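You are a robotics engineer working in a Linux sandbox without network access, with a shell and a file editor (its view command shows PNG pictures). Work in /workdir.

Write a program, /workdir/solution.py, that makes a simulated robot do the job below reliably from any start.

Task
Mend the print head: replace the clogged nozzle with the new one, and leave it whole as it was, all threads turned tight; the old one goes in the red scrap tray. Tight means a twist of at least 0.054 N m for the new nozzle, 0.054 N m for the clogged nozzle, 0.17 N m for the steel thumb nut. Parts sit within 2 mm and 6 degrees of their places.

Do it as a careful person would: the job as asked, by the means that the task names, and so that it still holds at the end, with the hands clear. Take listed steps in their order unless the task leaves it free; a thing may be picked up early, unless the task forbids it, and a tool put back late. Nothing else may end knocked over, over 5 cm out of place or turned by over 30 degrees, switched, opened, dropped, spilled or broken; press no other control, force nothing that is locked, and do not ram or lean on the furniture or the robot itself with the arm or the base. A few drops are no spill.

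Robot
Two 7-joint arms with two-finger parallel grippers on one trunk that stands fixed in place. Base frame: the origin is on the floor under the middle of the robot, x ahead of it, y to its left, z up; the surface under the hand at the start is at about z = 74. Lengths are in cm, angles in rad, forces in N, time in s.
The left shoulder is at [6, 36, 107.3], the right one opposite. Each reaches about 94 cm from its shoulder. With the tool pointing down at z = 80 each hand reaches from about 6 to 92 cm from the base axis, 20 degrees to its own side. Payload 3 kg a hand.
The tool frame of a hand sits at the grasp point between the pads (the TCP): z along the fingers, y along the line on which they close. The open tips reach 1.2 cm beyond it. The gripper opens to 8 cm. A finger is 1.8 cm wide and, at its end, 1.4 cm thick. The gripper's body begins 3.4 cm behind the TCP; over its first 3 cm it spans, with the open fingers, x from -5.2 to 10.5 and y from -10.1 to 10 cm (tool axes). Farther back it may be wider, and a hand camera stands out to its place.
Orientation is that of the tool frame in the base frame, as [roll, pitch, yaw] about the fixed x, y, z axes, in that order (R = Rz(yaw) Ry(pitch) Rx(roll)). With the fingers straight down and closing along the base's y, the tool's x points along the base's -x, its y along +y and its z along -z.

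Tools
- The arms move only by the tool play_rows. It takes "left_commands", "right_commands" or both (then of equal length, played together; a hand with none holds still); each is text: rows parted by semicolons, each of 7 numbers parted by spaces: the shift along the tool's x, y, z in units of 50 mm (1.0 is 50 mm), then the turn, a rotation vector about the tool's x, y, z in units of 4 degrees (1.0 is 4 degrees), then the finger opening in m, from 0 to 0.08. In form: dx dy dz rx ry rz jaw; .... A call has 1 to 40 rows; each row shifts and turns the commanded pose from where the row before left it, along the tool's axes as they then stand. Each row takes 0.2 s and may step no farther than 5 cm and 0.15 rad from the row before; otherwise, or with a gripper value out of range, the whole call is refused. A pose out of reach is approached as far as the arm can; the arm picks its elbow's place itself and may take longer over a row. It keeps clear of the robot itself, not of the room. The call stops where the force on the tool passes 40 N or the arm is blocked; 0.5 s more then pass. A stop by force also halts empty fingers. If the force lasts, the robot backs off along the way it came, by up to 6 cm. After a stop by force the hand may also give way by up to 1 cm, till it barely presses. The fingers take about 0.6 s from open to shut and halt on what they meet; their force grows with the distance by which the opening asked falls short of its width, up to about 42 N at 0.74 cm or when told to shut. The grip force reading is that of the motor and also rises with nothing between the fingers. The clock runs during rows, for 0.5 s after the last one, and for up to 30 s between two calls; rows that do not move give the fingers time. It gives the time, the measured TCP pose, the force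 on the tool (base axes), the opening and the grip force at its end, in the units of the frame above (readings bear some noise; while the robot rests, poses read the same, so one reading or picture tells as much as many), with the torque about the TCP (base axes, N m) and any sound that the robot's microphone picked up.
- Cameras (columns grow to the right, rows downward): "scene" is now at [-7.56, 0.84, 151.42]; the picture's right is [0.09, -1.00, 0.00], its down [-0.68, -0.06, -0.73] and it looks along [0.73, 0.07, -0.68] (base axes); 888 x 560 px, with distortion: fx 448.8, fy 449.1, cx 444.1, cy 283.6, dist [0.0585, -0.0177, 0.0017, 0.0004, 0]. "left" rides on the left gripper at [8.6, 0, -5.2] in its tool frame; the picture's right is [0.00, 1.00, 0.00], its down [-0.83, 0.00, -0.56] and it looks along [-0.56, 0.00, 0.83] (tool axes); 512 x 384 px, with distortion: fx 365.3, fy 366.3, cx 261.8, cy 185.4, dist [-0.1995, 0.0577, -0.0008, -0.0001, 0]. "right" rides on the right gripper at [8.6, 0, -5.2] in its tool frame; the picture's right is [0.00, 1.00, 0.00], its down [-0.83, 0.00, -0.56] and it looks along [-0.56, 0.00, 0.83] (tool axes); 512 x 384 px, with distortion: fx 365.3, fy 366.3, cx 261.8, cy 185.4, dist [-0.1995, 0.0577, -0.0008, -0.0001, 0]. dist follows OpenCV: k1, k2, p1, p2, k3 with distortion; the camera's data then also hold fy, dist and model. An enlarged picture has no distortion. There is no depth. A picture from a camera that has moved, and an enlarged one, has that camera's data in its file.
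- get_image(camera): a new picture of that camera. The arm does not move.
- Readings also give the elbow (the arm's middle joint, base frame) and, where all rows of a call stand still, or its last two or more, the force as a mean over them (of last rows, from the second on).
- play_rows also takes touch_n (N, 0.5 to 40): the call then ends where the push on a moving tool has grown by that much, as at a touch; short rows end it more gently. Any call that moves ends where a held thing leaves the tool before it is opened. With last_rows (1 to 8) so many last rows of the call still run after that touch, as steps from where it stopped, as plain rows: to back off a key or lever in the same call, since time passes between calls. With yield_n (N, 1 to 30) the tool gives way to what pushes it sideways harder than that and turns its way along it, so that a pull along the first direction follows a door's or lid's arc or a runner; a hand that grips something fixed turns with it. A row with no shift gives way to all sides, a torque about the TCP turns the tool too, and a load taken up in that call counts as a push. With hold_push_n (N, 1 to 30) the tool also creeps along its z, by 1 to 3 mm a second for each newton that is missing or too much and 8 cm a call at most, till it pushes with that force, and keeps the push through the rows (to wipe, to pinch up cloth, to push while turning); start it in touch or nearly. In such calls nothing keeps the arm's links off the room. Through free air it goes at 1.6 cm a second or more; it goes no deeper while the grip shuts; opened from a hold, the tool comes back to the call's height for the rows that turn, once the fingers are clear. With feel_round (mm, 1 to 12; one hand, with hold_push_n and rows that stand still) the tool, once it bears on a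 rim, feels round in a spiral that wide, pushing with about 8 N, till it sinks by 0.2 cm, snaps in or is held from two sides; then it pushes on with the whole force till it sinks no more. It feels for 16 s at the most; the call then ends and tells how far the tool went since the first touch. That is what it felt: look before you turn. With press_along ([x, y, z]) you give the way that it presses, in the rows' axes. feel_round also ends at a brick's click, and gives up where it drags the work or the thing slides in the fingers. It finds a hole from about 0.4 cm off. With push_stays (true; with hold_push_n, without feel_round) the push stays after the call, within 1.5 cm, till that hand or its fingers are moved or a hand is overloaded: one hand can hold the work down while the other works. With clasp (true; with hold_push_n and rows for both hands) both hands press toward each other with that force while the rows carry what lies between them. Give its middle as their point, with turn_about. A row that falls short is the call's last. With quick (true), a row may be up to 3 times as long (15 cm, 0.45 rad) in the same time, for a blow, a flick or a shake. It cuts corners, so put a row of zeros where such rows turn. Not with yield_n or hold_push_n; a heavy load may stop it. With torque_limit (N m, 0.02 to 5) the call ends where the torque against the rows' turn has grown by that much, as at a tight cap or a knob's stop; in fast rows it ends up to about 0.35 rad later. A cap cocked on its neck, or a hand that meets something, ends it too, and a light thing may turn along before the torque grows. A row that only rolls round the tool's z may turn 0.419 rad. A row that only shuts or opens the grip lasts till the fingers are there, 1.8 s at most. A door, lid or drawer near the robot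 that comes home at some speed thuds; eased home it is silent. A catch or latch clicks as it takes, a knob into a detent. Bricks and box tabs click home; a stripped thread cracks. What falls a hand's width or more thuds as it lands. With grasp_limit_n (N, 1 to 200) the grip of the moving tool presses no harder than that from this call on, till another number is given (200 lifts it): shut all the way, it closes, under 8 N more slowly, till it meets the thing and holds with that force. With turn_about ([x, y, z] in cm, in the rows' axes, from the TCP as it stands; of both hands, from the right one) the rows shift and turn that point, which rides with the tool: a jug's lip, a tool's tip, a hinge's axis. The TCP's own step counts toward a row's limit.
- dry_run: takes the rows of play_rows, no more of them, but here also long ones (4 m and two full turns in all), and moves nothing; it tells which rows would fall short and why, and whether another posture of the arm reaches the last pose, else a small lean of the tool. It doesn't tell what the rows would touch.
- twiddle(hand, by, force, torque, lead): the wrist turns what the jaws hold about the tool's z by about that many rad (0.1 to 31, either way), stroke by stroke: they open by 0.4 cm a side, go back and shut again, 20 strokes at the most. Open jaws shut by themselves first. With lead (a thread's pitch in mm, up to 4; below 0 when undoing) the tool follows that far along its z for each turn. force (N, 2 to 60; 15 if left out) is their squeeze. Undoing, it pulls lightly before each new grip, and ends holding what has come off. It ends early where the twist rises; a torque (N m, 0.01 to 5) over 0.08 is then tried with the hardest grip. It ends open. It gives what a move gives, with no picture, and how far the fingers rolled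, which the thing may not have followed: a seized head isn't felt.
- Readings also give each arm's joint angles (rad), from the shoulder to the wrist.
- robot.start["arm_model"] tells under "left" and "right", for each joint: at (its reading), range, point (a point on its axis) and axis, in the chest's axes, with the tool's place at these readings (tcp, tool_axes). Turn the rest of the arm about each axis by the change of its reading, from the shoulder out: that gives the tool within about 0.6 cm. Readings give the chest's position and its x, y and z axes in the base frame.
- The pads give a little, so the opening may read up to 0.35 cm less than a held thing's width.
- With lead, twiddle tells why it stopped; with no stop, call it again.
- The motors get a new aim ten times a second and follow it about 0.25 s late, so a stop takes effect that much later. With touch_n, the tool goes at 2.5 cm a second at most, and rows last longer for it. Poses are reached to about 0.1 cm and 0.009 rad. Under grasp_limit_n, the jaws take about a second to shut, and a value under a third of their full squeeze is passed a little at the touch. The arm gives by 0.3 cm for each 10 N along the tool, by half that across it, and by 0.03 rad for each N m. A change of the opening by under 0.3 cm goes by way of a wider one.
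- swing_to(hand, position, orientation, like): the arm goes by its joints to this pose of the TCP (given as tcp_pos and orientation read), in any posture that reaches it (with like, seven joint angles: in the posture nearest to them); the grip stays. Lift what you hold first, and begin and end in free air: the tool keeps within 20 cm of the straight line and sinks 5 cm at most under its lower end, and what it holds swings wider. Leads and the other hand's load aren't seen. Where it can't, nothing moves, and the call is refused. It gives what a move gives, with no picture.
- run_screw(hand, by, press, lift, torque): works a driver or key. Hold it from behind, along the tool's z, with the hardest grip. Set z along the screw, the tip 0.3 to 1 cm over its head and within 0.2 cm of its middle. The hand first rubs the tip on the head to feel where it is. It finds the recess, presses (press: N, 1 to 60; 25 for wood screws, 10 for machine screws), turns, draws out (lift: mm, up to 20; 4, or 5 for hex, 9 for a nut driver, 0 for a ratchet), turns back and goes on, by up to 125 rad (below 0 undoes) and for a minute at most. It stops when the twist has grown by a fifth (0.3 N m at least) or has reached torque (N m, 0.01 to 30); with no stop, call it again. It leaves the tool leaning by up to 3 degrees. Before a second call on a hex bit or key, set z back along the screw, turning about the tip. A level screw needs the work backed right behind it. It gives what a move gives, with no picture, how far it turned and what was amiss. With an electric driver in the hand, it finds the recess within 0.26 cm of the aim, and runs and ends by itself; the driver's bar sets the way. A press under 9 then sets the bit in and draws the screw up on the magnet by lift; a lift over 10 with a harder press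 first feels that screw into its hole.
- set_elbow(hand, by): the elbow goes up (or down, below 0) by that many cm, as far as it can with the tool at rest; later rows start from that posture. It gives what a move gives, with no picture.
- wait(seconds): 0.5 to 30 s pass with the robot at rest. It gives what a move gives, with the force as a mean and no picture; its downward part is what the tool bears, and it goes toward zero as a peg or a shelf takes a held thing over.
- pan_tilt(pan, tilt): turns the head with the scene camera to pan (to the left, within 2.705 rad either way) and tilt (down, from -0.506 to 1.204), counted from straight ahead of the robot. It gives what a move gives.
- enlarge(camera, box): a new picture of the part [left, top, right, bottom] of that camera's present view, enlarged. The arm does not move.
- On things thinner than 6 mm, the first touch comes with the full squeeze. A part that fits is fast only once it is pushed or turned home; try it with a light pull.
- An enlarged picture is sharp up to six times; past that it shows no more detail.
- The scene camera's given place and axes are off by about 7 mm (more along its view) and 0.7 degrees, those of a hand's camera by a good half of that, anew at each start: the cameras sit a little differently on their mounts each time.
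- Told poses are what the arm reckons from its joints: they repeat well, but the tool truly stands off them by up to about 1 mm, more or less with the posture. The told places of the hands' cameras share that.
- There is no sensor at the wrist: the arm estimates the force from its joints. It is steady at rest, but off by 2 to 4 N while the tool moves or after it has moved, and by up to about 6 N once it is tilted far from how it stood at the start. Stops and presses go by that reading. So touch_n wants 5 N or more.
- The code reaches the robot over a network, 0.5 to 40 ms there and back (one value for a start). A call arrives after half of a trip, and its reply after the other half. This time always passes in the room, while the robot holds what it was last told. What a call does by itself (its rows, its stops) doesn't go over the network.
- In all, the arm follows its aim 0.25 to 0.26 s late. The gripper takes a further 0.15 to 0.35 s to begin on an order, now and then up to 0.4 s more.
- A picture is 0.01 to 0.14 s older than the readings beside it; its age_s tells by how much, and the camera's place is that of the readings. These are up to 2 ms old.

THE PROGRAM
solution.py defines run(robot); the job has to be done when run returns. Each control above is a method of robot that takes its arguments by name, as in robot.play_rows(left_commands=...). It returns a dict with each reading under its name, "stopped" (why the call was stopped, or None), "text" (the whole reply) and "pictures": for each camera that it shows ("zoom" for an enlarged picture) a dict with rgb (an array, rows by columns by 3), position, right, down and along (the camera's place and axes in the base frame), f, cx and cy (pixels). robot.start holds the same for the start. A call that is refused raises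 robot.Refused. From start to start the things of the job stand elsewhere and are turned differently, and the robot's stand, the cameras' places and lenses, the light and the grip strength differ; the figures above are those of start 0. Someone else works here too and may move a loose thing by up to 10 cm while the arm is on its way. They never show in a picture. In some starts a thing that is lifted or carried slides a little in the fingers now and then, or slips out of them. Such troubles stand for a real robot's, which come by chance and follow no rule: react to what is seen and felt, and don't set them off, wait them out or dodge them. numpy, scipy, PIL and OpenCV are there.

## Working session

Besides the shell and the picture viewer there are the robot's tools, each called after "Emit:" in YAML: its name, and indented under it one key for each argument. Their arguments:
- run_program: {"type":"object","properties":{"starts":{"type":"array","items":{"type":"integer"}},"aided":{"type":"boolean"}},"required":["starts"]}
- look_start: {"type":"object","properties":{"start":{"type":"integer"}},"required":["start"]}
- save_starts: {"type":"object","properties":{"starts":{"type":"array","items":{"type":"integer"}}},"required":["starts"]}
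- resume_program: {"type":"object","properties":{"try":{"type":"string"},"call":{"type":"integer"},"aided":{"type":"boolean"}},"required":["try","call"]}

Start 0 reads:
time: 0.0
left_tcp_pos: [60.19, 21.08, 111.16]
left_orientation: [-3.141, 0.0, -3.141]
left_wrist_force: [0.0, 0.0, 0.0]
left_torque: [0.0, 0.0, 0.0]
left_gripper_width: 8.0
left_grasp_force: 0.1
left_joint angles: [0.19, 0.016, 0.079, 1.944, -0.002, 1.182, 0.269]
left_elbow: [14.39, 33.72, 138.8]
right_tcp_pos: [60.41, -21.77, 109.89]
right_orientation: [-3.141, 0.0, -3.14]
right_wrist_force: [0.0, 0.0, 0.0]
right_torque: [0.0, 0.0, 0.0]
right_gripper_width: 8.0
right_grasp_force: 0.1
right_joint angles: [0.176, 0.024, 0.08, 1.965, -0.002, 1.152, 0.257]
right_elbow: [14.69, -33.79, 138.71]
chest position: [0.0, 0.0, 107.3]
chest axes: [[1.0, 0.0, 0.0], [0.0, 1.0, 0.0], [0.0, 0.0, 1.0]]
head pan, tilt: [0.094, 0.75]
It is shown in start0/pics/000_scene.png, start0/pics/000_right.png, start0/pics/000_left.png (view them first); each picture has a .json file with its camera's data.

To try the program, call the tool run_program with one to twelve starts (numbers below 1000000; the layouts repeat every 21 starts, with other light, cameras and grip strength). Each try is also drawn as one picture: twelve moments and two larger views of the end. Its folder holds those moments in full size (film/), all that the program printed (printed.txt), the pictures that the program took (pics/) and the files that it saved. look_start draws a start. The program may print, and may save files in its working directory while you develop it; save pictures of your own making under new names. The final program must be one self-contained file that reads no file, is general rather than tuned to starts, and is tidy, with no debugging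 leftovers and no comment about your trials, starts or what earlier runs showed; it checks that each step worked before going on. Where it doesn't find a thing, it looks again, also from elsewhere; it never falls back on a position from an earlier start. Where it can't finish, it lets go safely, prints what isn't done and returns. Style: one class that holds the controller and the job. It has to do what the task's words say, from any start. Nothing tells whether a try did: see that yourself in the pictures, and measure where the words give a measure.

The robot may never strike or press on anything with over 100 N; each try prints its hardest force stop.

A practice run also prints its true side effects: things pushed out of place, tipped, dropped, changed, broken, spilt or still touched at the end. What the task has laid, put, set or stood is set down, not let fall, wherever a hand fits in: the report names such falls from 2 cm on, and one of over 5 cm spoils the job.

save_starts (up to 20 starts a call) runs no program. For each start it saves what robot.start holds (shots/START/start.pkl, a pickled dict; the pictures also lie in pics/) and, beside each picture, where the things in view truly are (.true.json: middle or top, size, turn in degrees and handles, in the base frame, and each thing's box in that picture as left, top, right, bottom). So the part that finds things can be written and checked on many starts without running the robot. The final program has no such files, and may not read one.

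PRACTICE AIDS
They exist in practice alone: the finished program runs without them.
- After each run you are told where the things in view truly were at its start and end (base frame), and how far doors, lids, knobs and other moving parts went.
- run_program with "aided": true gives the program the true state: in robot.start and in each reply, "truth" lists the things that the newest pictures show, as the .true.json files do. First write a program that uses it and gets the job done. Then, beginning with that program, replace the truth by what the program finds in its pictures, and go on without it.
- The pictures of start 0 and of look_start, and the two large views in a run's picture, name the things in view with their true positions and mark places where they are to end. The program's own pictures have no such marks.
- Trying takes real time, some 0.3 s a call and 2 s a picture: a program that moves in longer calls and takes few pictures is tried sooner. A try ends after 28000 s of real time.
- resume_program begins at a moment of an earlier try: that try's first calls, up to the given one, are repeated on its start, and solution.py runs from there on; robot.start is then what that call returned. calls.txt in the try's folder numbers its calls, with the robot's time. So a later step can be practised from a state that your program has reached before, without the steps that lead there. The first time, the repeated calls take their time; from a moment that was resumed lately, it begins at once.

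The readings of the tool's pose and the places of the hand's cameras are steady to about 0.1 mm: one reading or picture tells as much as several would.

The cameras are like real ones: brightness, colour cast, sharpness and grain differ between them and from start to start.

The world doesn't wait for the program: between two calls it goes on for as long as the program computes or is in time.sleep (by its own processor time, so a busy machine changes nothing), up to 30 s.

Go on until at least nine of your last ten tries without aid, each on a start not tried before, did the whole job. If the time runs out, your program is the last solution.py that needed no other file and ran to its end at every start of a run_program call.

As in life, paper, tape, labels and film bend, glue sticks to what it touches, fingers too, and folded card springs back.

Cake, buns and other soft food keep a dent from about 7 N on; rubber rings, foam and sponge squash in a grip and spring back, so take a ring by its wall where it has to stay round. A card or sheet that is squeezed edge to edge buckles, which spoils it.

```bash
cd /workdir; ls -laR . | head -50; cat start0/pics/*.json; nproc; free -g; python3 -c "import cv2, numpy, scipy; print(cv2.__version__, numpy.__version__, scipy.__version__)"
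```

```text
.:
total 16
drwxr-xr-x  4 agent agent 4096 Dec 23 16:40 .
drwxr-xr-x 22 root  root  4096 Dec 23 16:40 ..
drwxr-xr-x  2 agent agent 4096 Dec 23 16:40 pics
drwxr-xr-x  3 agent agent 4096 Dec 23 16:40 start0

./pics:
total 8
drwxr-xr-x 2 agent agent 4096 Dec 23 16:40 .
drwxr-xr-x 4 agent agent 4096 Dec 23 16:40 ..

./start0:
total 12
drwxr-xr-x 3 agent agent 4096 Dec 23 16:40 .
drwxr-xr-x 4 agent agent 4096 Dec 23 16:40 ..
drwxr-xr-x 2 agent agent 4096 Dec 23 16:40 pics

./start0/pics:
total 1184
drwxr-xr-x 2 agent agent   4096 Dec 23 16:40 .
drwxr-xr-x 3 agent agent   4096 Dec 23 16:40 ..
-rw-r--r-- 1 agent agent    272 Jan  1  1970 000_left.json
-rw-r--r-- 1 agent agent 260125 Jan  1  1970 000_left.png
-rw-r--r-- 1 agent agent    274 Jan  1  1970 000_right.json
-rw-r--r-- 1 agent agent 272927 Jan  1  1970 000_right.png
-rw-r--r-- 1 agent agent    272 Jan  1  1970 000_scene.json
-rw-r--r-- 1 agent agent 654641 Jan  1  1970 000_scene.png
{"position": [51.55, 20.99, 116.46], "right": [0.001, 1.0, 0.0008], "down": [0.8264, -0.0012, 0.5631], "along": [0.5631, 0.0001, -0.8264], "f": 365.3, "cx": 261.8, "cy": 185.4, "fy": 366.3, "dist": [-0.1995, 0.0577, -0.0008, -0.0001, 0], "model": "radial", "age_s": 0.048}{"position": [51.8, -21.75, 115.08], "right": [-0.0003, 1.0, 0.0016], "down": [0.8268, -0.0007, 0.5624], "along": [0.5624, 0.0015, -0.8268], "f": 365.3, "cx": 261.8, "cy": 185.4, "fy": 366.3, "dist": [-0.1995, 0.0577, -0.0008, -0.0001, 0], "model": "radial", "age_s": 0.047}{"position": [-7.56, 0.84, 151.42], "right": [0.0949, -0.9955, 0.0], "down": [-0.6795, -0.0648, -0.7308], "along": [0.7275, 0.0694, -0.6826], "f": 448.8, "cx": 444.1, "cy": 283.6, "fy": 449.1, "dist": [0.0585, -0.0177, 0.0017, 0.0004, 0], "model": "radial", "age_s": 0.04}2
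               total        used        free      shared  buff/cache   available
Mem:               3           0           3           0           0           3
Swap:              0           0           0
4.12.0 2.3.5 1.16.1
```

View /workdir/start0/pics/000_scene.png

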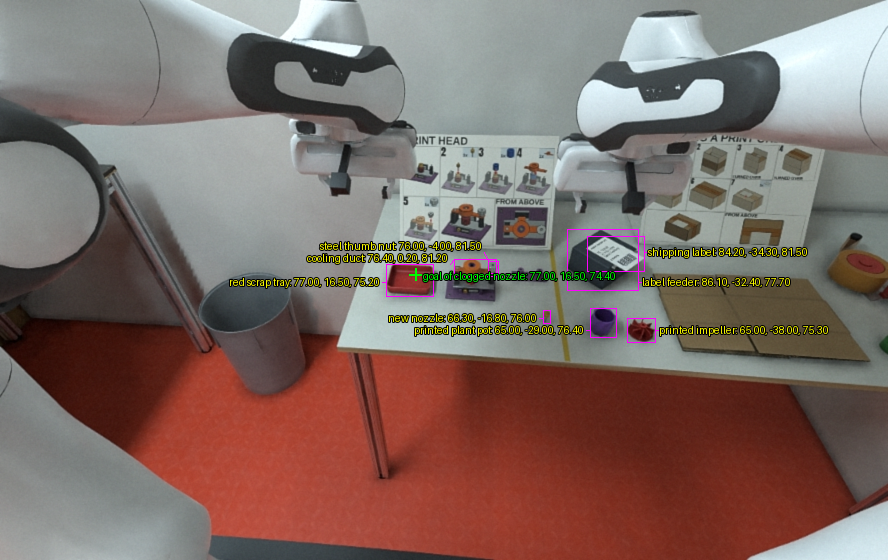

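View /workdir/start0/pics/000_right.png

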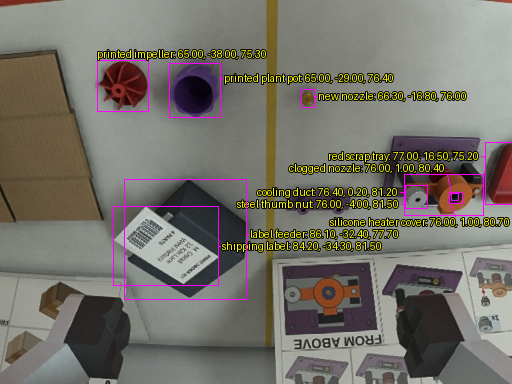

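View /workdir/start0/pics/000_left.png

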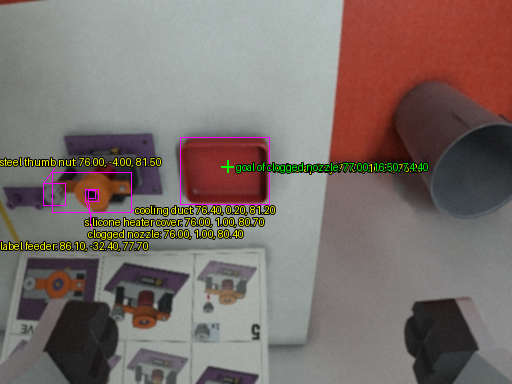

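Emit:
save_starts:
  starts: [0,1,2,3,4,5,6,7,8,9,10,11,12,13,14,15,16,17,18,19]

```text
shots/0: start.pkl, pics/000_scene.true.json, pics/000_right.true.json, pics/000_left.true.json
shots/1: start.pkl, pics/000_scene.true.json, pics/000_right.true.json, pics/000_left.true.json
shots/2: start.pkl, pics/000_scene.true.json, pics/000_right.true.json, pics/000_left.true.json
shots/3: start.pkl, pics/000_scene.true.json, pics/000_right.true.json, pics/000_left.true.json
shots/4: start.pkl, pics/000_scene.true.json, pics/000_right.true.json, pics/000_left.true.json
shots/5: start.pkl, pics/000_scene.true.json, pics/000_right.true.json, pics/000_left.true.json
shots/6: start.pkl, pics/000_scene.true.json, pics/000_right.true.json, pics/000_left.true.json
shots/7: start.pkl, pics/000_scene.true.json, pics/000_right.true.json, pics/000_left.true.json
shots/8: start.pkl, pics/000_scene.true.json, pics/000_right.true.json, pics/000_left.true.json
shots/9: start.pkl, pics/000_scene.true.json, pics/000_right.true.json, pics/000_left.true.json
shots/10: start.pkl, pics/000_scene.true.json, pics/000_right.true.json, pics/000_left.true.json
shots/11: start.pkl, pics/000_scene.true.json, pics/000_right.true.json, pics/000_left.true.json
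shots/12: start.pkl, pics/000_scene.true.json, pics/000_right.true.json, pics/000_left.true.json
shots/13: start.pkl, pics/000_scene.true.json, pics/000_right.true.json, pics/000_left.true.json
shots/14: start.pkl, pics/000_scene.true.json, pics/000_right.true.json, pics/000_left.true.json
shots/15: start.pkl, pics/000_scene.true.json, pics/000_right.true.json, pics/000_left.true.json
shots/16: start.pkl, pics/000_scene.true.json, pics/000_right.true.json, pics/000_left.true.json
shots/17: start.pkl, pics/000_scene.true.json, pics/000_right.true.json, pics/000_left.true.json
shots/18: start.pkl, pics/000_scene.true.json, pics/000_right.true.json, pics/000_left.true.json
shots/19: start.pkl, pics/000_scene.true.json, pics/000_right.true.json, pics/000_left.true.json
```

```bash
cd /workdir; ls shots/0 shots/0/pics; cat shots/0/pics/*.true.json; python3 -c "
import pickle
d=pickle.load(open('shots/0/start.pkl','rb'))
for k,v in d.items():
    if k=='pictures':
        for c,p in v.items(): print(c,{kk:(vv.shape if hasattr(vv,'shape') else vv) for kk,vv in p.items()})
    else: print(k,':',v)
"
```

```text
shots/0:
pics
start.pkl

shots/0/pics:
000_left.json
000_left.png
000_left.true.json
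000_right.json
000_right.png
000_right.true.json
000_scene.json
000_scene.png
000_scene.true.json
{"time_s": 0.0, "things": [{"name": "cooling duct", "centre": [76.4, 0.2, 81.2], "size": [10.1, 5.1, 2.0], "yaw": -90.0, "tilt": 0, "foot_top_z": [80.2, 82.2], "box": [52, 172, 131, 212]}, {"name": "new nozzle", "centre": [66.3, -16.8, 76.0], "size": [1.5, 1.5, 4.0], "yaw": -162.0, "tilt": 0, "foot_top_z": [74.0, 78.0]}, {"name": "silicone heater cover", "centre": [76.0, 1.0, 80.7], "size": [2.6, 2.6, 2.3], "yaw": -90.0, "tilt": 0, "foot_top_z": [79.5, 81.8], "box": [85, 189, 98, 201]}, {"name": "steel thumb nut", "centre": [76.0, -4.0, 81.5], "size": [2.4, 2.4, 1.9], "yaw": -90.0, "tilt": 0, "foot_top_z": [80.6, 82.5], "box": [43, 183, 65, 205]}, {"name": "clogged nozzle", "centre": [76.0, 1.0, 80.4], "size": [1.5, 1.5, 4.0], "yaw": -90.0, "tilt": 0, "foot_top_z": [78.4, 82.4], "box": [88, 190, 95, 198]}, {"name": "red scrap tray", "top": [77.0, 16.5, 74.4], "size": [10.0, 8.0], "yaw": -90.0}, {"name": "printed plant pot", "centre": [65.0, -29.0, 76.4], "size": [5.2, 5.2, 4.8], "yaw": -90.0, "tilt": 0, "foot_top_z": [74.0, 78.8]}, {"name": "printed impeller", "centre": [65.0, -38.0, 75.3], "size": [5.4, 5.4, 2.6], "yaw": -70.0, "tilt": 0, "foot_top_z": [74.0, 76.6]}, {"name": "shipping label", "centre": [84.2, -34.3, 81.5], "size": [7.6, 11.4, 0.0], "yaw": -45.0, "tilt": 0, "foot_top_z": [81.4, 81.6]}, {"name": "red scrap tray", "centre": [77.0, 16.5, 75.2], "size": [11.0, 9.0, 2.5], "yaw": -90.0, "tilt": 0, "foot_top_z": [74.0, 76.5], "box": [180, 137, 269, 204]}, {"name": "label feeder", "centre": [86.1, -32.4, 77.7], "size": [12.0, 11.8, 7.5], "yaw": -45.0, "tilt": 0, "foot_top_z": [74.0, 81.5], "box": [-17, 213, -12, 225]}]}{"time_s": 0.0, "things": [{"name": "cooling duct",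 "centre": [76.4, 0.2, 81.2], "size": [10.1, 5.1, 2.0], "yaw": -90.0, "tilt": 0, "foot_top_z": [80.2, 82.2], "box": [404, 174, 483, 215]}, {"name": "new nozzle", "centre": [66.3, -16.8, 76.0], "size": [1.5, 1.5, 4.0], "yaw": -162.0, "tilt": 0, "foot_top_z": [74.0, 78.0], "box": [301, 89, 314, 107]}, {"name": "silicone heater cover", "centre": [76.0, 1.0, 80.7], "size": [2.6, 2.6, 2.3], "yaw": -90.0, "tilt": 0, "foot_top_z": [79.5, 81.8], "box": [449, 192, 462, 203]}, {"name": "steel thumb nut", "centre": [76.0, -4.0, 81.5], "size": [2.4, 2.4, 1.9], "yaw": -90.0, "tilt": 0, "foot_top_z": [80.6, 82.5], "box": [405, 185, 427, 208]}, {"name": "clogged nozzle", "centre": [76.0, 1.0, 80.4], "size": [1.5, 1.5, 4.0], "yaw": -90.0, "tilt": 0, "foot_top_z": [78.4, 82.4], "box": [451, 193, 458, 200]}, {"name": "red scrap tray", "top": [77.0, 16.5, 74.4], "size": [10.0, 8.0], "yaw": -90.0}, {"name": "printed plant pot", "centre": [65.0, -29.0, 76.4], "size": [5.2, 5.2, 4.8], "yaw": -90.0, "tilt": 0, "foot_top_z": [74.0, 78.8], "box": [169, 63, 220, 117]}, {"name": "printed impeller", "centre": [65.0, -38.0, 75.3], "size": [5.4, 5.4, 2.6], "yaw": -70.0, "tilt": 0, "foot_top_z": [74.0, 76.6], "box": [97, 60, 148, 111]}, {"name": "shipping label", "centre": [84.2, -34.3, 81.5], "size": [7.6, 11.4, 0.0], "yaw": -45.0, "tilt": 0, "foot_top_z": [81.4, 81.6], "box": [113, 206, 218, 285]}, {"name": "red scrap tray", "centre": [77.0, 16.5, 75.2], "size": [11.0, 9.0, 2.5], "yaw": -90.0, "tilt": 0, "foot_top_z": [74.0, 76.5], "box": [485, 142, 541, 204]}, {"name": "label feeder", "centre": [86.1, -32.4, 77.7], "size": [12.0, 11.8, 7.5], "yaw": -45.0, "tilt": 0, "foot_top_z": [74.0, 81.5], "box": [124, 179, 246, 299]}]}{"time_s": 0.0, "things": [{"name": "cooling duct", "centre": [76.4, 0.2, 81.2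], "size": [10.1, 5.1, 2.0], "yaw": -90.0, "tilt": 0, "foot_top_z": [80.2, 82.2], "box": [454, 259, 496, 276]}, {"name": "new nozzle", "centre": [66.3, -16.8, 76.0], "size": [1.5, 1.5, 4.0], "yaw": -162.0, "tilt": 0, "foot_top_z": [74.0, 78.0], "box": [543, 310, 550, 323]}, {"name": "silicone heater cover", "centre": [76.0, 1.0, 80.7], "size": [2.6, 2.6, 2.3], "yaw": -90.0, "tilt": 0, "foot_top_z": [79.5, 81.8]}, {"name": "steel thumb nut", "centre": [76.0, -4.0, 81.5], "size": [2.4, 2.4, 1.9], "yaw": -90.0, "tilt": 0, "foot_top_z": [80.6, 82.5], "box": [488, 261, 498, 273]}, {"name": "clogged nozzle", "centre": [76.0, 1.0, 80.4], "size": [1.5, 1.5, 4.0], "yaw": -90.0, "tilt": 0, "foot_top_z": [78.4, 82.4]}, {"name": "red scrap tray", "top": [77.0, 16.5, 74.4], "size": [10.0, 8.0], "yaw": -90.0}, {"name": "printed plant pot", "centre": [65.0, -29.0, 76.4], "size": [5.2, 5.2, 4.8], "yaw": -90.0, "tilt": 0, "foot_top_z": [74.0, 78.8], "box": [590, 308, 616, 337]}, {"name": "printed impeller", "centre": [65.0, -38.0, 75.3], "size": [5.4, 5.4, 2.6], "yaw": -70.0, "tilt": 0, "foot_top_z": [74.0, 76.6], "box": [627, 318, 655, 342]}, {"name": "shipping label", "centre": [84.2, -34.3, 81.5], "size": [7.6, 11.4, 0.0], "yaw": -45.0, "tilt": 0, "foot_top_z": [81.4, 81.6], "box": [587, 236, 644, 271]}, {"name": "red scrap tray", "centre": [77.0, 16.5, 75.2], "size": [11.0, 9.0, 2.5], "yaw": -90.0, "tilt": 0, "foot_top_z": [74.0, 76.5], "box": [386, 264, 433, 296]}, {"name": "label feeder", "centre": [86.1, -32.4, 77.7], "size": [12.0, 11.8, 7.5], "yaw": -45.0, "tilt": 0, "foot_top_z": [74.0, 81.5], "box": [567, 229, 638, 290]}]}stopped : None
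text : time: 0.0
left_tcp_pos: [60.19, 21.08, 111.16]
left_orientation: [-3.141, 0.0, -3.141]
left_wrist_force: [0.0, 0.0, 0.0]
left_torque: [0.0, 0.0, 0.0]
left_gripper_width: 8.0
left_grasp_force: 0.1
left_joint angles: [0.19, 0.016, 0.079, 1.944, -0.002, 1.182, 0.269]
left_elbow: [14.39, 33.72, 138.8]
right_tcp_pos: [60.41, -21.77, 109.89]
right_orientation: [-3.141, 0.0, -3.14]
right_wrist_force: [0.0, 0.0, 0.0]
right_torque: [0.0, 0.0, 0.0]
right_gripper_width: 8.0
right_grasp_force: 0.1
right_joint angles: [0.176, 0.024, 0.08, 1.965, -0.002, 1.152, 0.257]
right_elbow: [14.69, -33.79, 138.71]
chest position: [0.0, 0.0, 107.3]
chest axes: [[1.0, 0.0, 0.0], [0.0, 1.0, 0.0], [0.0, 0.0, 1.0]]
head pan, tilt: [0.094, 0.75]
time : 0.0
left_tcp_pos : [60.19, 21.08, 111.16]
left_orientation : [-3.141, 0.0, -3.141]
left_wrist_force : [0.0, 0.0, 0.0]
left_torque : [0.0, 0.0, 0.0]
left_gripper_width : 8.0
left_grasp_force : 0.1
left_joint angles : [0.19, 0.016, 0.079, 1.944, -0.002, 1.182, 0.269]
left_elbow : [14.39, 33.72, 138.8]
right_tcp_pos : [60.41, -21.77, 109.89]
right_orientation : [-3.141, 0.0, -3.14]
right_wrist_force : [0.0, 0.0, 0.0]
right_torque : [0.0, 0.0, 0.0]
right_gripper_width : 8.0
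right_grasp_force : 0.1
right_joint angles : [0.176, 0.024, 0.08, 1.965, -0.002, 1.152, 0.257]
right_elbow : [14.69, -33.79, 138.71]
chest position : [0.0, 0.0, 107.3]
chest axes : [[1.0, 0.0, 0.0], [0.0, 1.0, 0.0], [0.0, 0.0, 1.0]]
head pan, tilt : [0.094, 0.75]
scene {'position': (3,), 'right': (3,), 'down': (3,), 'along': (3,), 'f': 448.8, 'cx': 444.1, 'cy': 283.6, 'fy': 449.1, 'dist': (5,), 'model': 'radial', 'age_s': 0.04, 'rgb': (560, 888, 3)}
right {'position': (3,), 'right': (3,), 'down': (3,), 'along': (3,), 'f': 365.3, 'cx': 261.8, 'cy': 185.4, 'fy': 366.3, 'dist': (5,), 'model': 'radial', 'age_s': 0.047, 'rgb': (384, 512, 3)}
left {'position': (3,), 'right': (3,), 'down': (3,), 'along': (3,), 'f': 365.3, 'cx': 261.8, 'cy': 185.4, 'fy': 366.3, 'dist': (5,), 'model': 'radial', 'age_s': 0.048, 'rgb': (384, 512, 3)}
arm_model : {'left': {'at': [0.19076, 0.01536, 0.07819, 1.94377, -0.00105, 1.18176, 0.2693], 'range': [[-2.86234, 2.86234], [-1.72788, 1.72788], [-2.86234, 2.86234], [0.10472, 3.03687], [-2.86234, 2.86234], [-0.57596, 3.12414], [-3.64774, 2.07694]], 'point': [[6.0, 36.0, 0.0], [6.0, 36.0, 0.0], [6.48, 35.91, 31.6], [14.43, 33.72, 31.47], [51.7, 23.43, 24.57], [51.7, 23.43, 24.57], [60.19, 21.08, 13.87]], 'axis': [[0.0, 0.0, -1.0], [0.1896, 0.9819, 0.0], [-0.0151, 0.0029, -0.9999], [0.2658, 0.964, -0.0012], [-0.8921, 0.2465, 0.3786], [0.2662, 0.9639, -0.0002], [-0.0006, 0.0004, 1.0]], 'slides': [False, False, False, False, False, False, False], 'tcp': [60.19, 21.08, 3.87], 'tool_axes': [[-1.0, 0.0002, -0.0006], [0.0002, 1.0, -0.0004], [0.0006, -0.0004, -1.0]]}, 'right': {'at': [0.17645, 0.02426, 0.08029, 1.96576, -0.00192, 1.15157, 0.25639], 'range': [[-2.86234, 2.86234], [-1.72788, 1.72788], [-2.86234, 2.86234], [0.10472, 3.03687], [-2.86234, 2.86234],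 [-0.57596, 3.12414], [-3.64774, 2.07694]], 'point': [[6.0, -36.0, 0.0], [6.0, -36.0, 0.0], [6.76, -35.87, 31.59], [14.73, -33.77, 31.39], [51.9, -24.0, 23.3], [51.9, -24.0, 23.3], [60.41, -21.75, 12.6]], 'axis': [[0.0, 0.0, 1.0], [-0.1755, 0.9845, 0.0], [0.0239, 0.0043, 0.9997], [-0.2539, 0.9672, 0.002], [0.8833, 0.2327, -0.407], [-0.2546, 0.967, 0.0002], [0.0, 0.0003, -1.0]], 'slides': [False, False, False, False, False, False, False], 'tcp': [60.41, -21.75, 2.6], 'tool_axes': [[-1.0, -0.0011, 0.0], [-0.0011, 1.0, 0.0003], [0.0, 0.0003, -1.0]]}}
```

Emit:
save_starts:
  starts: [20]

```text
shots/20: start.pkl, pics/000_scene.true.json, pics/000_right.true.json, pics/000_left.true.json
```

```bash
cd /workdir; mkdir -p tmp; cat > tmp/sum.py <<'E'
import json,glob,pickle
import numpy as np
from PIL import Image
for s in range(21):
    th={}
    for c in ['scene','left','right']:
        for t in json.load(open(f'shots/{s}/pics/000_{c}.true.json'))['things']:
            if 'centre' in t: th[t['name']]=t
    d=pickle.load(open(f'shots/{s}/start.pkl','rb'))
    print(s, d['left_tcp_pos'], d['right_tcp_pos'], d['head pan, tilt'], d['chest position'])
    for n,t in th.items():
        print('    ',n,t['centre'],t['size'],t['yaw'],t['tilt'])
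ims=[Image.open(f'shots/{s}/pics/000_scene.png').crop((200,100,760,400)) for s in range(21)]
for k in range(2):
    W=Image.new('RGB',(560*3,300*4))
    for i,im in enumerate(ims[k*12:k*12+12]):
        W.paste(im,((i%3)*560,(i//3)*300))
    W.save(f'tmp/m{k}.png')
E
python3 tmp/sum.py | grep -v -e label -e printed
```

```text
0 [60.19, 21.08, 111.16] [60.41, -21.77, 109.89] [0.094, 0.75] [0.0, 0.0, 107.3]
     cooling duct [76.4, 0.2, 81.2] [10.1, 5.1, 2.0] -90.0 0
     new nozzle [66.3, -16.8, 76.0] [1.5, 1.5, 4.0] -162.0 0
     silicone heater cover [76.0, 1.0, 80.7] [2.6, 2.6, 2.3] -90.0 0
     steel thumb nut [76.0, -4.0, 81.5] [2.4, 2.4, 1.9] -90.0 0
     clogged nozzle [76.0, 1.0, 80.4] [1.5, 1.5, 4.0] -90.0 0
     red scrap tray [77.0, 16.5, 75.2] [11.0, 9.0, 2.5] -90.0 0
1 [54.66, 27.57, 107.1] [58.9, -21.32, 105.17] [0.056, 0.735] [-0.0, -0.01, 107.3]
     cooling duct [76.4, 5.2, 81.2] [10.1, 5.1, 2.0] -90.0 0
     new nozzle [66.4, 17.8, 76.0] [1.5, 1.5, 4.0] -64.0 0
     silicone heater cover [76.0, 6.0, 80.7] [2.6, 2.6, 2.3] -90.0 0
     steel thumb nut [76.0, 1.0, 81.5] [2.4, 2.4, 1.9] -90.0 0
     clogged nozzle [76.0, 6.0, 80.4] [1.5, 1.5, 4.0] -90.0 0
     red scrap tray [77.0, 21.5, 75.2] [11.0, 9.0, 2.5] -90.0 0Traceback (most recent call last):
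  File "/workdir/tmp/sum.py", line 12, in <module>
    print('    ',n,t['centre'],t['size'],t['yaw'],t['tilt'])
                               ~^^^^^^^^
KeyError: 'size'
```

View /workdir/tmp/m0.png

```text
The path /workdir/tmp/m0.png does not exist. Please provide a valid path.
```

```bash
cd /workdir; sed -i "s/t\['size'\],t\['yaw'\],t\['tilt'\]/t.get('size'),t.get('yaw'),t.get('tilt')/" tmp/sum.py; python3 tmp/sum.py | grep -v -e label -e printed
```

```text
0 [60.19, 21.08, 111.16] [60.41, -21.77, 109.89] [0.094, 0.75] [0.0, 0.0, 107.3]
     cooling duct [76.4, 0.2, 81.2] [10.1, 5.1, 2.0] -90.0 0
     new nozzle [66.3, -16.8, 76.0] [1.5, 1.5, 4.0] -162.0 0
     silicone heater cover [76.0, 1.0, 80.7] [2.6, 2.6, 2.3] -90.0 0
     steel thumb nut [76.0, -4.0, 81.5] [2.4, 2.4, 1.9] -90.0 0
     clogged nozzle [76.0, 1.0, 80.4] [1.5, 1.5, 4.0] -90.0 0
     red scrap tray [77.0, 16.5, 75.2] [11.0, 9.0, 2.5] -90.0 0
1 [54.66, 27.57, 107.1] [58.9, -21.32, 105.17] [0.056, 0.735] [-0.0, -0.01, 107.3]
     cooling duct [76.4, 5.2, 81.2] [10.1, 5.1, 2.0] -90.0 0
     new nozzle [66.4, 17.8, 76.0] [1.5, 1.5, 4.0] -64.0 0
     silicone heater cover [76.0, 6.0, 80.7] [2.6, 2.6, 2.3] -90.0 0
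     steel thumb nut [76.0, 1.0, 81.5] [2.4, 2.4, 1.9] -90.0 0
     clogged nozzle [76.0, 6.0, 80.4] [1.5, 1.5, 4.0] -90.0 0
     red scrap tray [77.0, 21.5, 75.2] [11.0, 9.0, 2.5] -90.0 0
     small shipping carton left bottom flap [64.5, -48.0, 74.8] None None None
     small shipping carton left wall [73.0, -48.0, 74.8] None None None
     small shipping carton front bottom flap [64.1, -51.5, 74.2] None None None
2 [57.98, 16.68, 111.1] [52.84, -24.77, 108.29] [-0.014, 0.705] [-0.01, -0.0, 107.3]
     cooling duct [76.4, -9.8, 81.2] [10.1, 5.1, 2.0] -90.0 0
     new nozzle [92.1, -30.4, 76.0] [1.5, 1.5, 4.0] -131.0 0
     silicone heater cover [76.0, -9.0, 80.7] [2.6, 2.6, 2.3] -90.0 0
     steel thumb nut [76.0, -14.0, 81.5] [2.4, 2.4, 1.9] -90.0 0
     clogged nozzle [76.0, -9.0, 80.4] [1.5, 1.5, 4.0] -90.0 0
     red scrap tray [77.0, 6.5, 75.2] [11.0, 9.0, 2.5] -90.0 0
3 [52.53, 15.29, 109.55] [58.12, -27.1, 108.89] [-0.009, 0.717] [-0.02, -0.01, 107.3]
     cooling duct [76.4, -4.8, 81.2] [10.1, 5.1, 2.0] -90.0 0
     new nozzle [71.4, -13.8, 76.0] [1.5, 1.5, 4.0] 158.0 0
     silicone heater cover [76.0, -4.0, 80.7] [2.6, 2.6, 2.3] -90.0 0
     steel thumb nut [76.0, -9.0, 81.5] [2.4, 2.4, 1.9] -90.0 0
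     clogged nozzle [76.0, -4.0, 80.4] [1.5, 1.5, 4.0] -90.0 0
     red scrap tray [77.0, 11.5, 75.2] [11.0, 9.0, 2.5] -90.0 0
4 [59.31, 30.2, 101.38] [51.1, -21.45, 104.85] [0.0, 0.707] [-0.0, -0.02, 107.28]
     cooling duct [76.4, 0.2, 81.2] [10.1, 5.1, 2.0] -90.0 0
     new nozzle [73.1, -13.8, 76.0] [1.5, 1.5, 4.0] 25.0 0
     silicone heater cover [76.0, 1.0, 80.7] [2.6, 2.6, 2.3] -90.0 0
     steel thumb nut [76.0, -4.0, 81.5] [2.4, 2.4, 1.9] -90.0 0
     clogged nozzle [76.0, 1.0, 80.4] [1.5, 1.5, 4.0] -90.0 0
     red scrap tray [77.0, 16.5, 75.2] [11.0, 9.0, 2.5] -90.0 0
5 [65.94, 12.01, 103.62] [45.22, -39.59, 109.25] [-0.246, 0.745] [-0.01, 0.0, 107.32]
     cooling duct [61.0, -16.5, 81.2] [10.1, 5.1, 2.0] -45.0 0
     new nozzle [86.5, -19.0, 76.0] [1.5, 1.5, 4.0] -90.0 0
     silicone heater cover [60.1, -16.3, 80.7] [2.6, 2.6, 2.3] -45.0 0
     steel thumb nut [63.6, -19.8, 81.5] [2.4, 2.4, 1.9] -45.0 0
     clogged nozzle [60.1, -16.3, 80.4] [1.5, 1.5, 4.0] -45.0 0
     leaflet [84.2, 4.2, 87.3] [42.0, 19.3, 26.5] -44.0 0
     red scrap tray [72.6, -10.5, 75.2] [11.0, 9.0, 2.5] -67.0 0
6 [61.09, 22.58, 101.06] [61.77, -32.52, 106.95] [0.024, 0.721] [0.0, -0.01, 107.3]
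     cooling duct [76.4, 0.2, 81.2] [10.1, 5.1, 2.0] -90.0 0
     new nozzle [77.0, -10.9, 76.0] [1.5, 1.5, 4.0] 80.0 0
     silicone heater cover [76.0, 1.0, 80.7] [2.6, 2.6, 2.3] -90.0 0
     steel thumb nut [76.0, -4.0, 81.5] [2.4, 2.4, 1.9] -90.0 0
     clogged nozzle [76.0, 1.0, 80.4] [1.5, 1.5, 4.0] -90.0 0
     red scrap tray [77.0, 16.5, 75.2] [11.0, 9.0, 2.5] -90.0 0
     small shipping carton left bottom flap [64.5, -53.0, 74.8] None None None
     small shipping carton left wall [73.0, -53.0, 74.8] None None None
     small shipping carton front bottom flap [64.1, -56.5, 74.2] None None None
     small shipping carton [73.0, -56.5, 74.2] [22.0, 10.1, 0.4] -90.0 0
     small shipping carton left top flap [81.5, -53.0, 74.8] None None None
7 [47.43, 24.81, 101.3] [51.41, -9.77, 104.42] [0.112, 0.728] [-0.0, 0.01, 107.29]
     cooling duct [76.4, 10.2, 81.2] [10.1, 5.1, 2.0] -90.0 0
     new nozzle [87.4, 20.5, 76.0] [1.5, 1.5, 4.0] -51.0 0
     silicone heater cover [76.0, 11.0, 80.7] [2.6, 2.6, 2.3] -90.0 0
     steel thumb nut [76.0, 6.0, 81.5] [2.4, 2.4, 1.9] -90.0 0
     clogged nozzle [76.0, 11.0, 80.4] [1.5, 1.5, 4.0] -90.0 0
     red scrap tray [77.0, 26.5, 75.2] [11.0, 9.0, 2.5] -90.0 0
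8 [55.24, 14.5, 109.66] [53.35, -27.62, 109.63] [-0.103, 0.82] [-0.0, 0.0, 107.31]
     cooling duct [68.0, -9.4, 81.2] [10.1, 5.1, 2.0] -45.0 0
     new nozzle [67.5, 2.6, 76.0] [1.5, 1.5, 4.0] 89.0 0
     silicone heater cover [67.2, -9.2, 80.7] [2.6, 2.6, 2.3] -45.0 0
     steel thumb nut [70.7, -12.7, 81.5] [2.4, 2.4, 1.9] -45.0 0
     clogged nozzle [67.2, -9.2, 80.4] [1.5, 1.5, 4.0] -45.0 0
     red scrap tray [56.9, 2.5, 75.2] [11.0, 9.0, 2.5] -45.0 0
     leaflet [84.9, 14.4, 87.3] [42.0, 19.3, 26.5] -48.0 0
9 [52.71, 30.34, 110.31] [53.06, -15.6, 105.13] [0.129, 0.714] [-0.01, -0.0, 107.29]
     cooling duct [76.4, 10.2, 81.2] [10.1, 5.1, 2.0] -90.0 0
     new nozzle [75.1, -0.4, 76.0] [1.5, 1.5, 4.0] -50.0 0
     silicone heater cover [76.0, 11.0, 80.7] [2.6, 2.6, 2.3] -90.0 0
     steel thumb nut [76.0, 6.0, 81.5] [2.4, 2.4, 1.9] -90.0 0
     clogged nozzle [76.0, 11.0, 80.4] [1.5, 1.5, 4.0] -90.0 0
     small shipping carton left bottom flap [64.5, -43.0, 74.8] None None None
     red scrap tray [77.0, 26.5, 75.2] [11.0, 9.0, 2.5] -90.0 0
10 [43.44, 27.36, 100.95] [64.56, -16.05, 105.63] [0.133, 0.705] [-0.01, -0.0, 107.3]
     cooling duct [76.4, 5.2, 81.2] [10.1, 5.1, 2.0] -90.0 0
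     new nozzle [80.7, 3.0, 76.6] [1.5, 1.5, 4.0] -95.0 0
     silicone heater cover [76.0, 6.0, 80.7] [2.6, 2.6, 2.3] -90.0 0
     steel thumb nut [76.0, 1.0, 81.5] [2.4, 2.4, 1.9] -90.0 0
     clogged nozzle [76.0, 6.0, 80.4] [1.5, 1.5, 4.0] -90.0 0
     red scrap tray [77.0, 21.5, 75.2] [11.0, 9.0, 2.5] -90.0 0
     small shipping carton left bottom flap [64.5, -48.0, 74.8] None None None
11 [60.45, 24.07, 100.96] [59.21, -23.07, 107.3] [0.035, 0.702] [0.0, 0.0, 107.3]
     cooling duct [76.4, 5.2, 81.2] [10.1, 5.1, 2.0] -90.0 0
     new nozzle [75.8, -14.4, 76.0] [1.5, 1.5, 4.0] -143.0 0
     silicone heater cover [76.0, 6.0, 80.7] [2.6, 2.6, 2.3] -90.0 0
     steel thumb nut [76.0, 1.0, 81.5] [2.4, 2.4, 1.9] -90.0 0
     clogged nozzle [76.0, 6.0, 80.4] [1.5, 1.5, 4.0] -90.0 0
     red scrap tray [77.0, 21.5, 75.2] [11.0, 9.0, 2.5] -90.0 0
     small shipping carton left bottom flap [64.5, -48.0, 74.8] None None None
     small shipping carton left wall [73.0, -48.0, 74.8] None None None
     small shipping carton front bottom flap [64.1, -51.5, 74.2] None None None
12 [58.51, 10.42, 108.17] [45.19, -29.92, 100.88] [-0.042, 0.728] [-0.01, -0.0, 107.3]
     cooling duct [68.0, -9.4, 81.2] [10.1, 5.1, 2.0] -45.0 0
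     new nozzle [85.3, -11.5, 76.0] [1.5, 1.5, 4.0] 30.0 0
     silicone heater cover [67.2, -9.2, 80.7] [2.6, 2.6, 2.3] -45.0 0
     steel thumb nut [70.7, -12.7, 81.5] [2.4, 2.4, 1.9] -45.0 0
     clogged nozzle [67.2, -9.2, 80.4] [1.5, 1.5, 4.0] -45.0 0
     leaflet [85.4, 14.4, 87.3] [42.0, 19.3, 26.5] -39.0 0
     red scrap tray [75.8, -3.2, 75.2] [11.0, 9.0, 2.5] 131.0 0
13 [56.46, 19.9, 108.21] [48.92, -19.71, 104.92] [-0.031, 0.747] [0.0, 0.0, 107.3]
     cooling duct [76.4, 0.2, 81.2] [10.1, 5.1, 2.0] -90.0 0
     new nozzle [65.1, -19.9, 76.0] [1.5, 1.5, 4.0] -38.0 0
     silicone heater cover [76.0, 1.0, 80.7] [2.6, 2.6, 2.3] -90.0 0
     steel thumb nut [76.0, -4.0, 81.5] [2.4, 2.4, 1.9] -90.0 0
     clogged nozzle [76.0, 1.0, 80.4] [1.5, 1.5, 4.0] -90.0 0
     red scrap tray [77.0, 16.5, 75.2] [11.0, 9.0, 2.5] -90.0 0
14 [51.07, 24.77, 103.76] [63.73, -17.17, 101.26] [0.061, 0.689] [-0.02, -0.01, 107.29]
     cooling duct [76.4, 5.2, 81.2] [10.1, 5.1, 2.0] -90.0 0
     new nozzle [92.4, -13.4, 76.0] [1.5, 1.5, 4.0] -5.0 0
     silicone heater cover [76.0, 6.0, 80.7] [2.6, 2.6, 2.3] -90.0 0
     steel thumb nut [76.0, 1.0, 81.5] [2.4, 2.4, 1.9] -90.0 0
     clogged nozzle [76.0, 6.0, 80.4] [1.5, 1.5, 4.0] -90.0 0
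     red scrap tray [77.0, 21.5, 75.2] [11.0, 9.0, 2.5] -90.0 0
     small shipping carton left bottom flap [64.5, -48.0, 74.8] None None None
     small shipping carton left wall [73.0, -48.0, 74.8] None None None
     small shipping carton front bottom flap [64.1, -51.5, 74.2] None None None
     small shipping carton left top flap [81.5, -48.0, 74.8] None None None
     small shipping carton [73.0, -51.5, 74.2] [22.0, 10.1, 0.4] -90.0 0
15 [62.5, 21.02, 103.11] [56.9, -25.76, 103.42] [-0.079, 0.817] [-0.0, -0.0, 107.29]
     cooling duct [68.0, -9.4, 81.2] [10.1, 5.1, 2.0] -45.0 0
     new nozzle [71.5, 1.5, 76.0] [1.5, 1.5, 4.0] 68.0 0
     silicone heater cover [67.2, -9.2, 80.7] [2.6, 2.6, 2.3] -45.0 0
     steel thumb nut [70.7, -12.7, 81.5] [2.4, 2.4, 1.9] -45.0 0
     clogged nozzle [67.2, -9.2, 80.4] [1.5, 1.5, 4.0] -45.0 0
     leaflet [86.0, 12.2, 87.3] [42.0, 19.3, 26.5] -40.0 0
     red scrap tray [56.9, 2.5, 75.2] [11.0, 9.0, 2.5] -45.0 0
16 [49.38, 18.61, 110.32] [59.74, -30.97, 105.25] [-0.122, 0.826] [-0.0, -0.0, 107.3]
     cooling duct [68.0, -9.4, 81.2] [10.1, 5.1, 2.0] -45.0 0
     new nozzle [78.2, -3.0, 76.0] [1.5, 1.5, 4.0] -101.0 0
     silicone heater cover [67.2, -9.2, 80.7] [2.6, 2.6, 2.3] -45.0 0
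     steel thumb nut [70.7, -12.7, 81.5] [2.4, 2.4, 1.9] -45.0 0
     clogged nozzle [67.2, -9.2, 80.4] [1.5, 1.5, 4.0] -45.0 0
     red scrap tray [56.9, 2.5, 75.2] [11.0, 9.0, 2.5] -45.0 0
17 [51.35, 37.39, 101.38] [51.82, -15.14, 108.85] [0.141, 0.71] [0.01, -0.0, 107.31]
     cooling duct [76.4, 10.2, 81.2] [10.1, 5.1, 2.0] -90.0 0
     new nozzle [85.9, 28.2, 76.0] [1.5, 1.5, 4.0] 59.0 0
     silicone heater cover [76.0, 11.0, 80.7] [2.6, 2.6, 2.3] -90.0 0
     steel thumb nut [76.0, 6.0, 81.5] [2.4, 2.4, 1.9] -90.0 0
     clogged nozzle [76.0, 11.0, 80.4] [1.5, 1.5, 4.0] -90.0 0
     red scrap tray [77.0, 26.5, 75.2] [11.0, 9.0, 2.5] -90.0 0
18 [54.21, 39.61, 102.11] [64.82, -14.76, 110.87] [0.136, 0.723] [0.0, 0.0, 107.31]
     cooling duct [76.4, 10.2, 81.2] [10.1, 5.1, 2.0] -90.0 0
     new nozzle [68.7, 19.8, 76.0] [1.5, 1.5, 4.0] -70.0 0
     silicone heater cover [76.0, 11.0, 80.7] [2.6, 2.6, 2.3] -90.0 0
     steel thumb nut [76.0, 6.0, 81.5] [2.4, 2.4, 1.9] -90.0 0
     clogged nozzle [76.0, 11.0, 80.4] [1.5, 1.5, 4.0] -90.0 0
     red scrap tray [77.0, 26.5, 75.2] [11.0, 9.0, 2.5] -90.0 0
19 [66.22, 20.75, 103.2] [49.09, -22.44, 107.21] [0.101, 0.773] [0.01, -0.01, 107.29]
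     cooling duct [75.1, -2.3, 81.2] [10.1, 5.1, 2.0] -45.0 0
     new nozzle [68.6, -8.4, 76.0] [1.5, 1.5, 4.0] 176.0 0
     silicone heater cover [74.2, -2.1, 80.7] [2.6, 2.6, 2.3] -45.0 0
     steel thumb nut [77.8, -5.7, 81.5] [2.4, 2.4, 1.9] -45.0 0
     clogged nozzle [74.2, -2.1, 80.4] [1.5, 1.5, 4.0] -45.0 0
     red scrap tray [64.0, 9.5, 75.2] [11.0, 9.0, 2.5] -45.0 0
     leaflet [94.5, 17.1, 87.3] [42.0, 19.3, 26.5] -57.0 0
20 [48.67, 34.77, 107.73] [56.27, -17.99, 111.55] [0.098, 0.71] [-0.02, 0.01, 107.31]
     cooling duct [81.4, 10.2, 81.2] [10.1, 5.1, 2.0] -90.0 0
     new nozzle [77.3, 12.3, 76.6] [1.5, 1.5, 4.0] -53.0 0
     silicone heater cover [81.0, 11.0, 80.7] [2.6, 2.6, 2.3] -90.0 0
     steel thumb nut [81.0, 6.0, 81.5] [2.4, 2.4, 1.9] -90.0 0
     clogged nozzle [81.0, 11.0, 80.4] [1.5, 1.5, 4.0] -90.0 0
```

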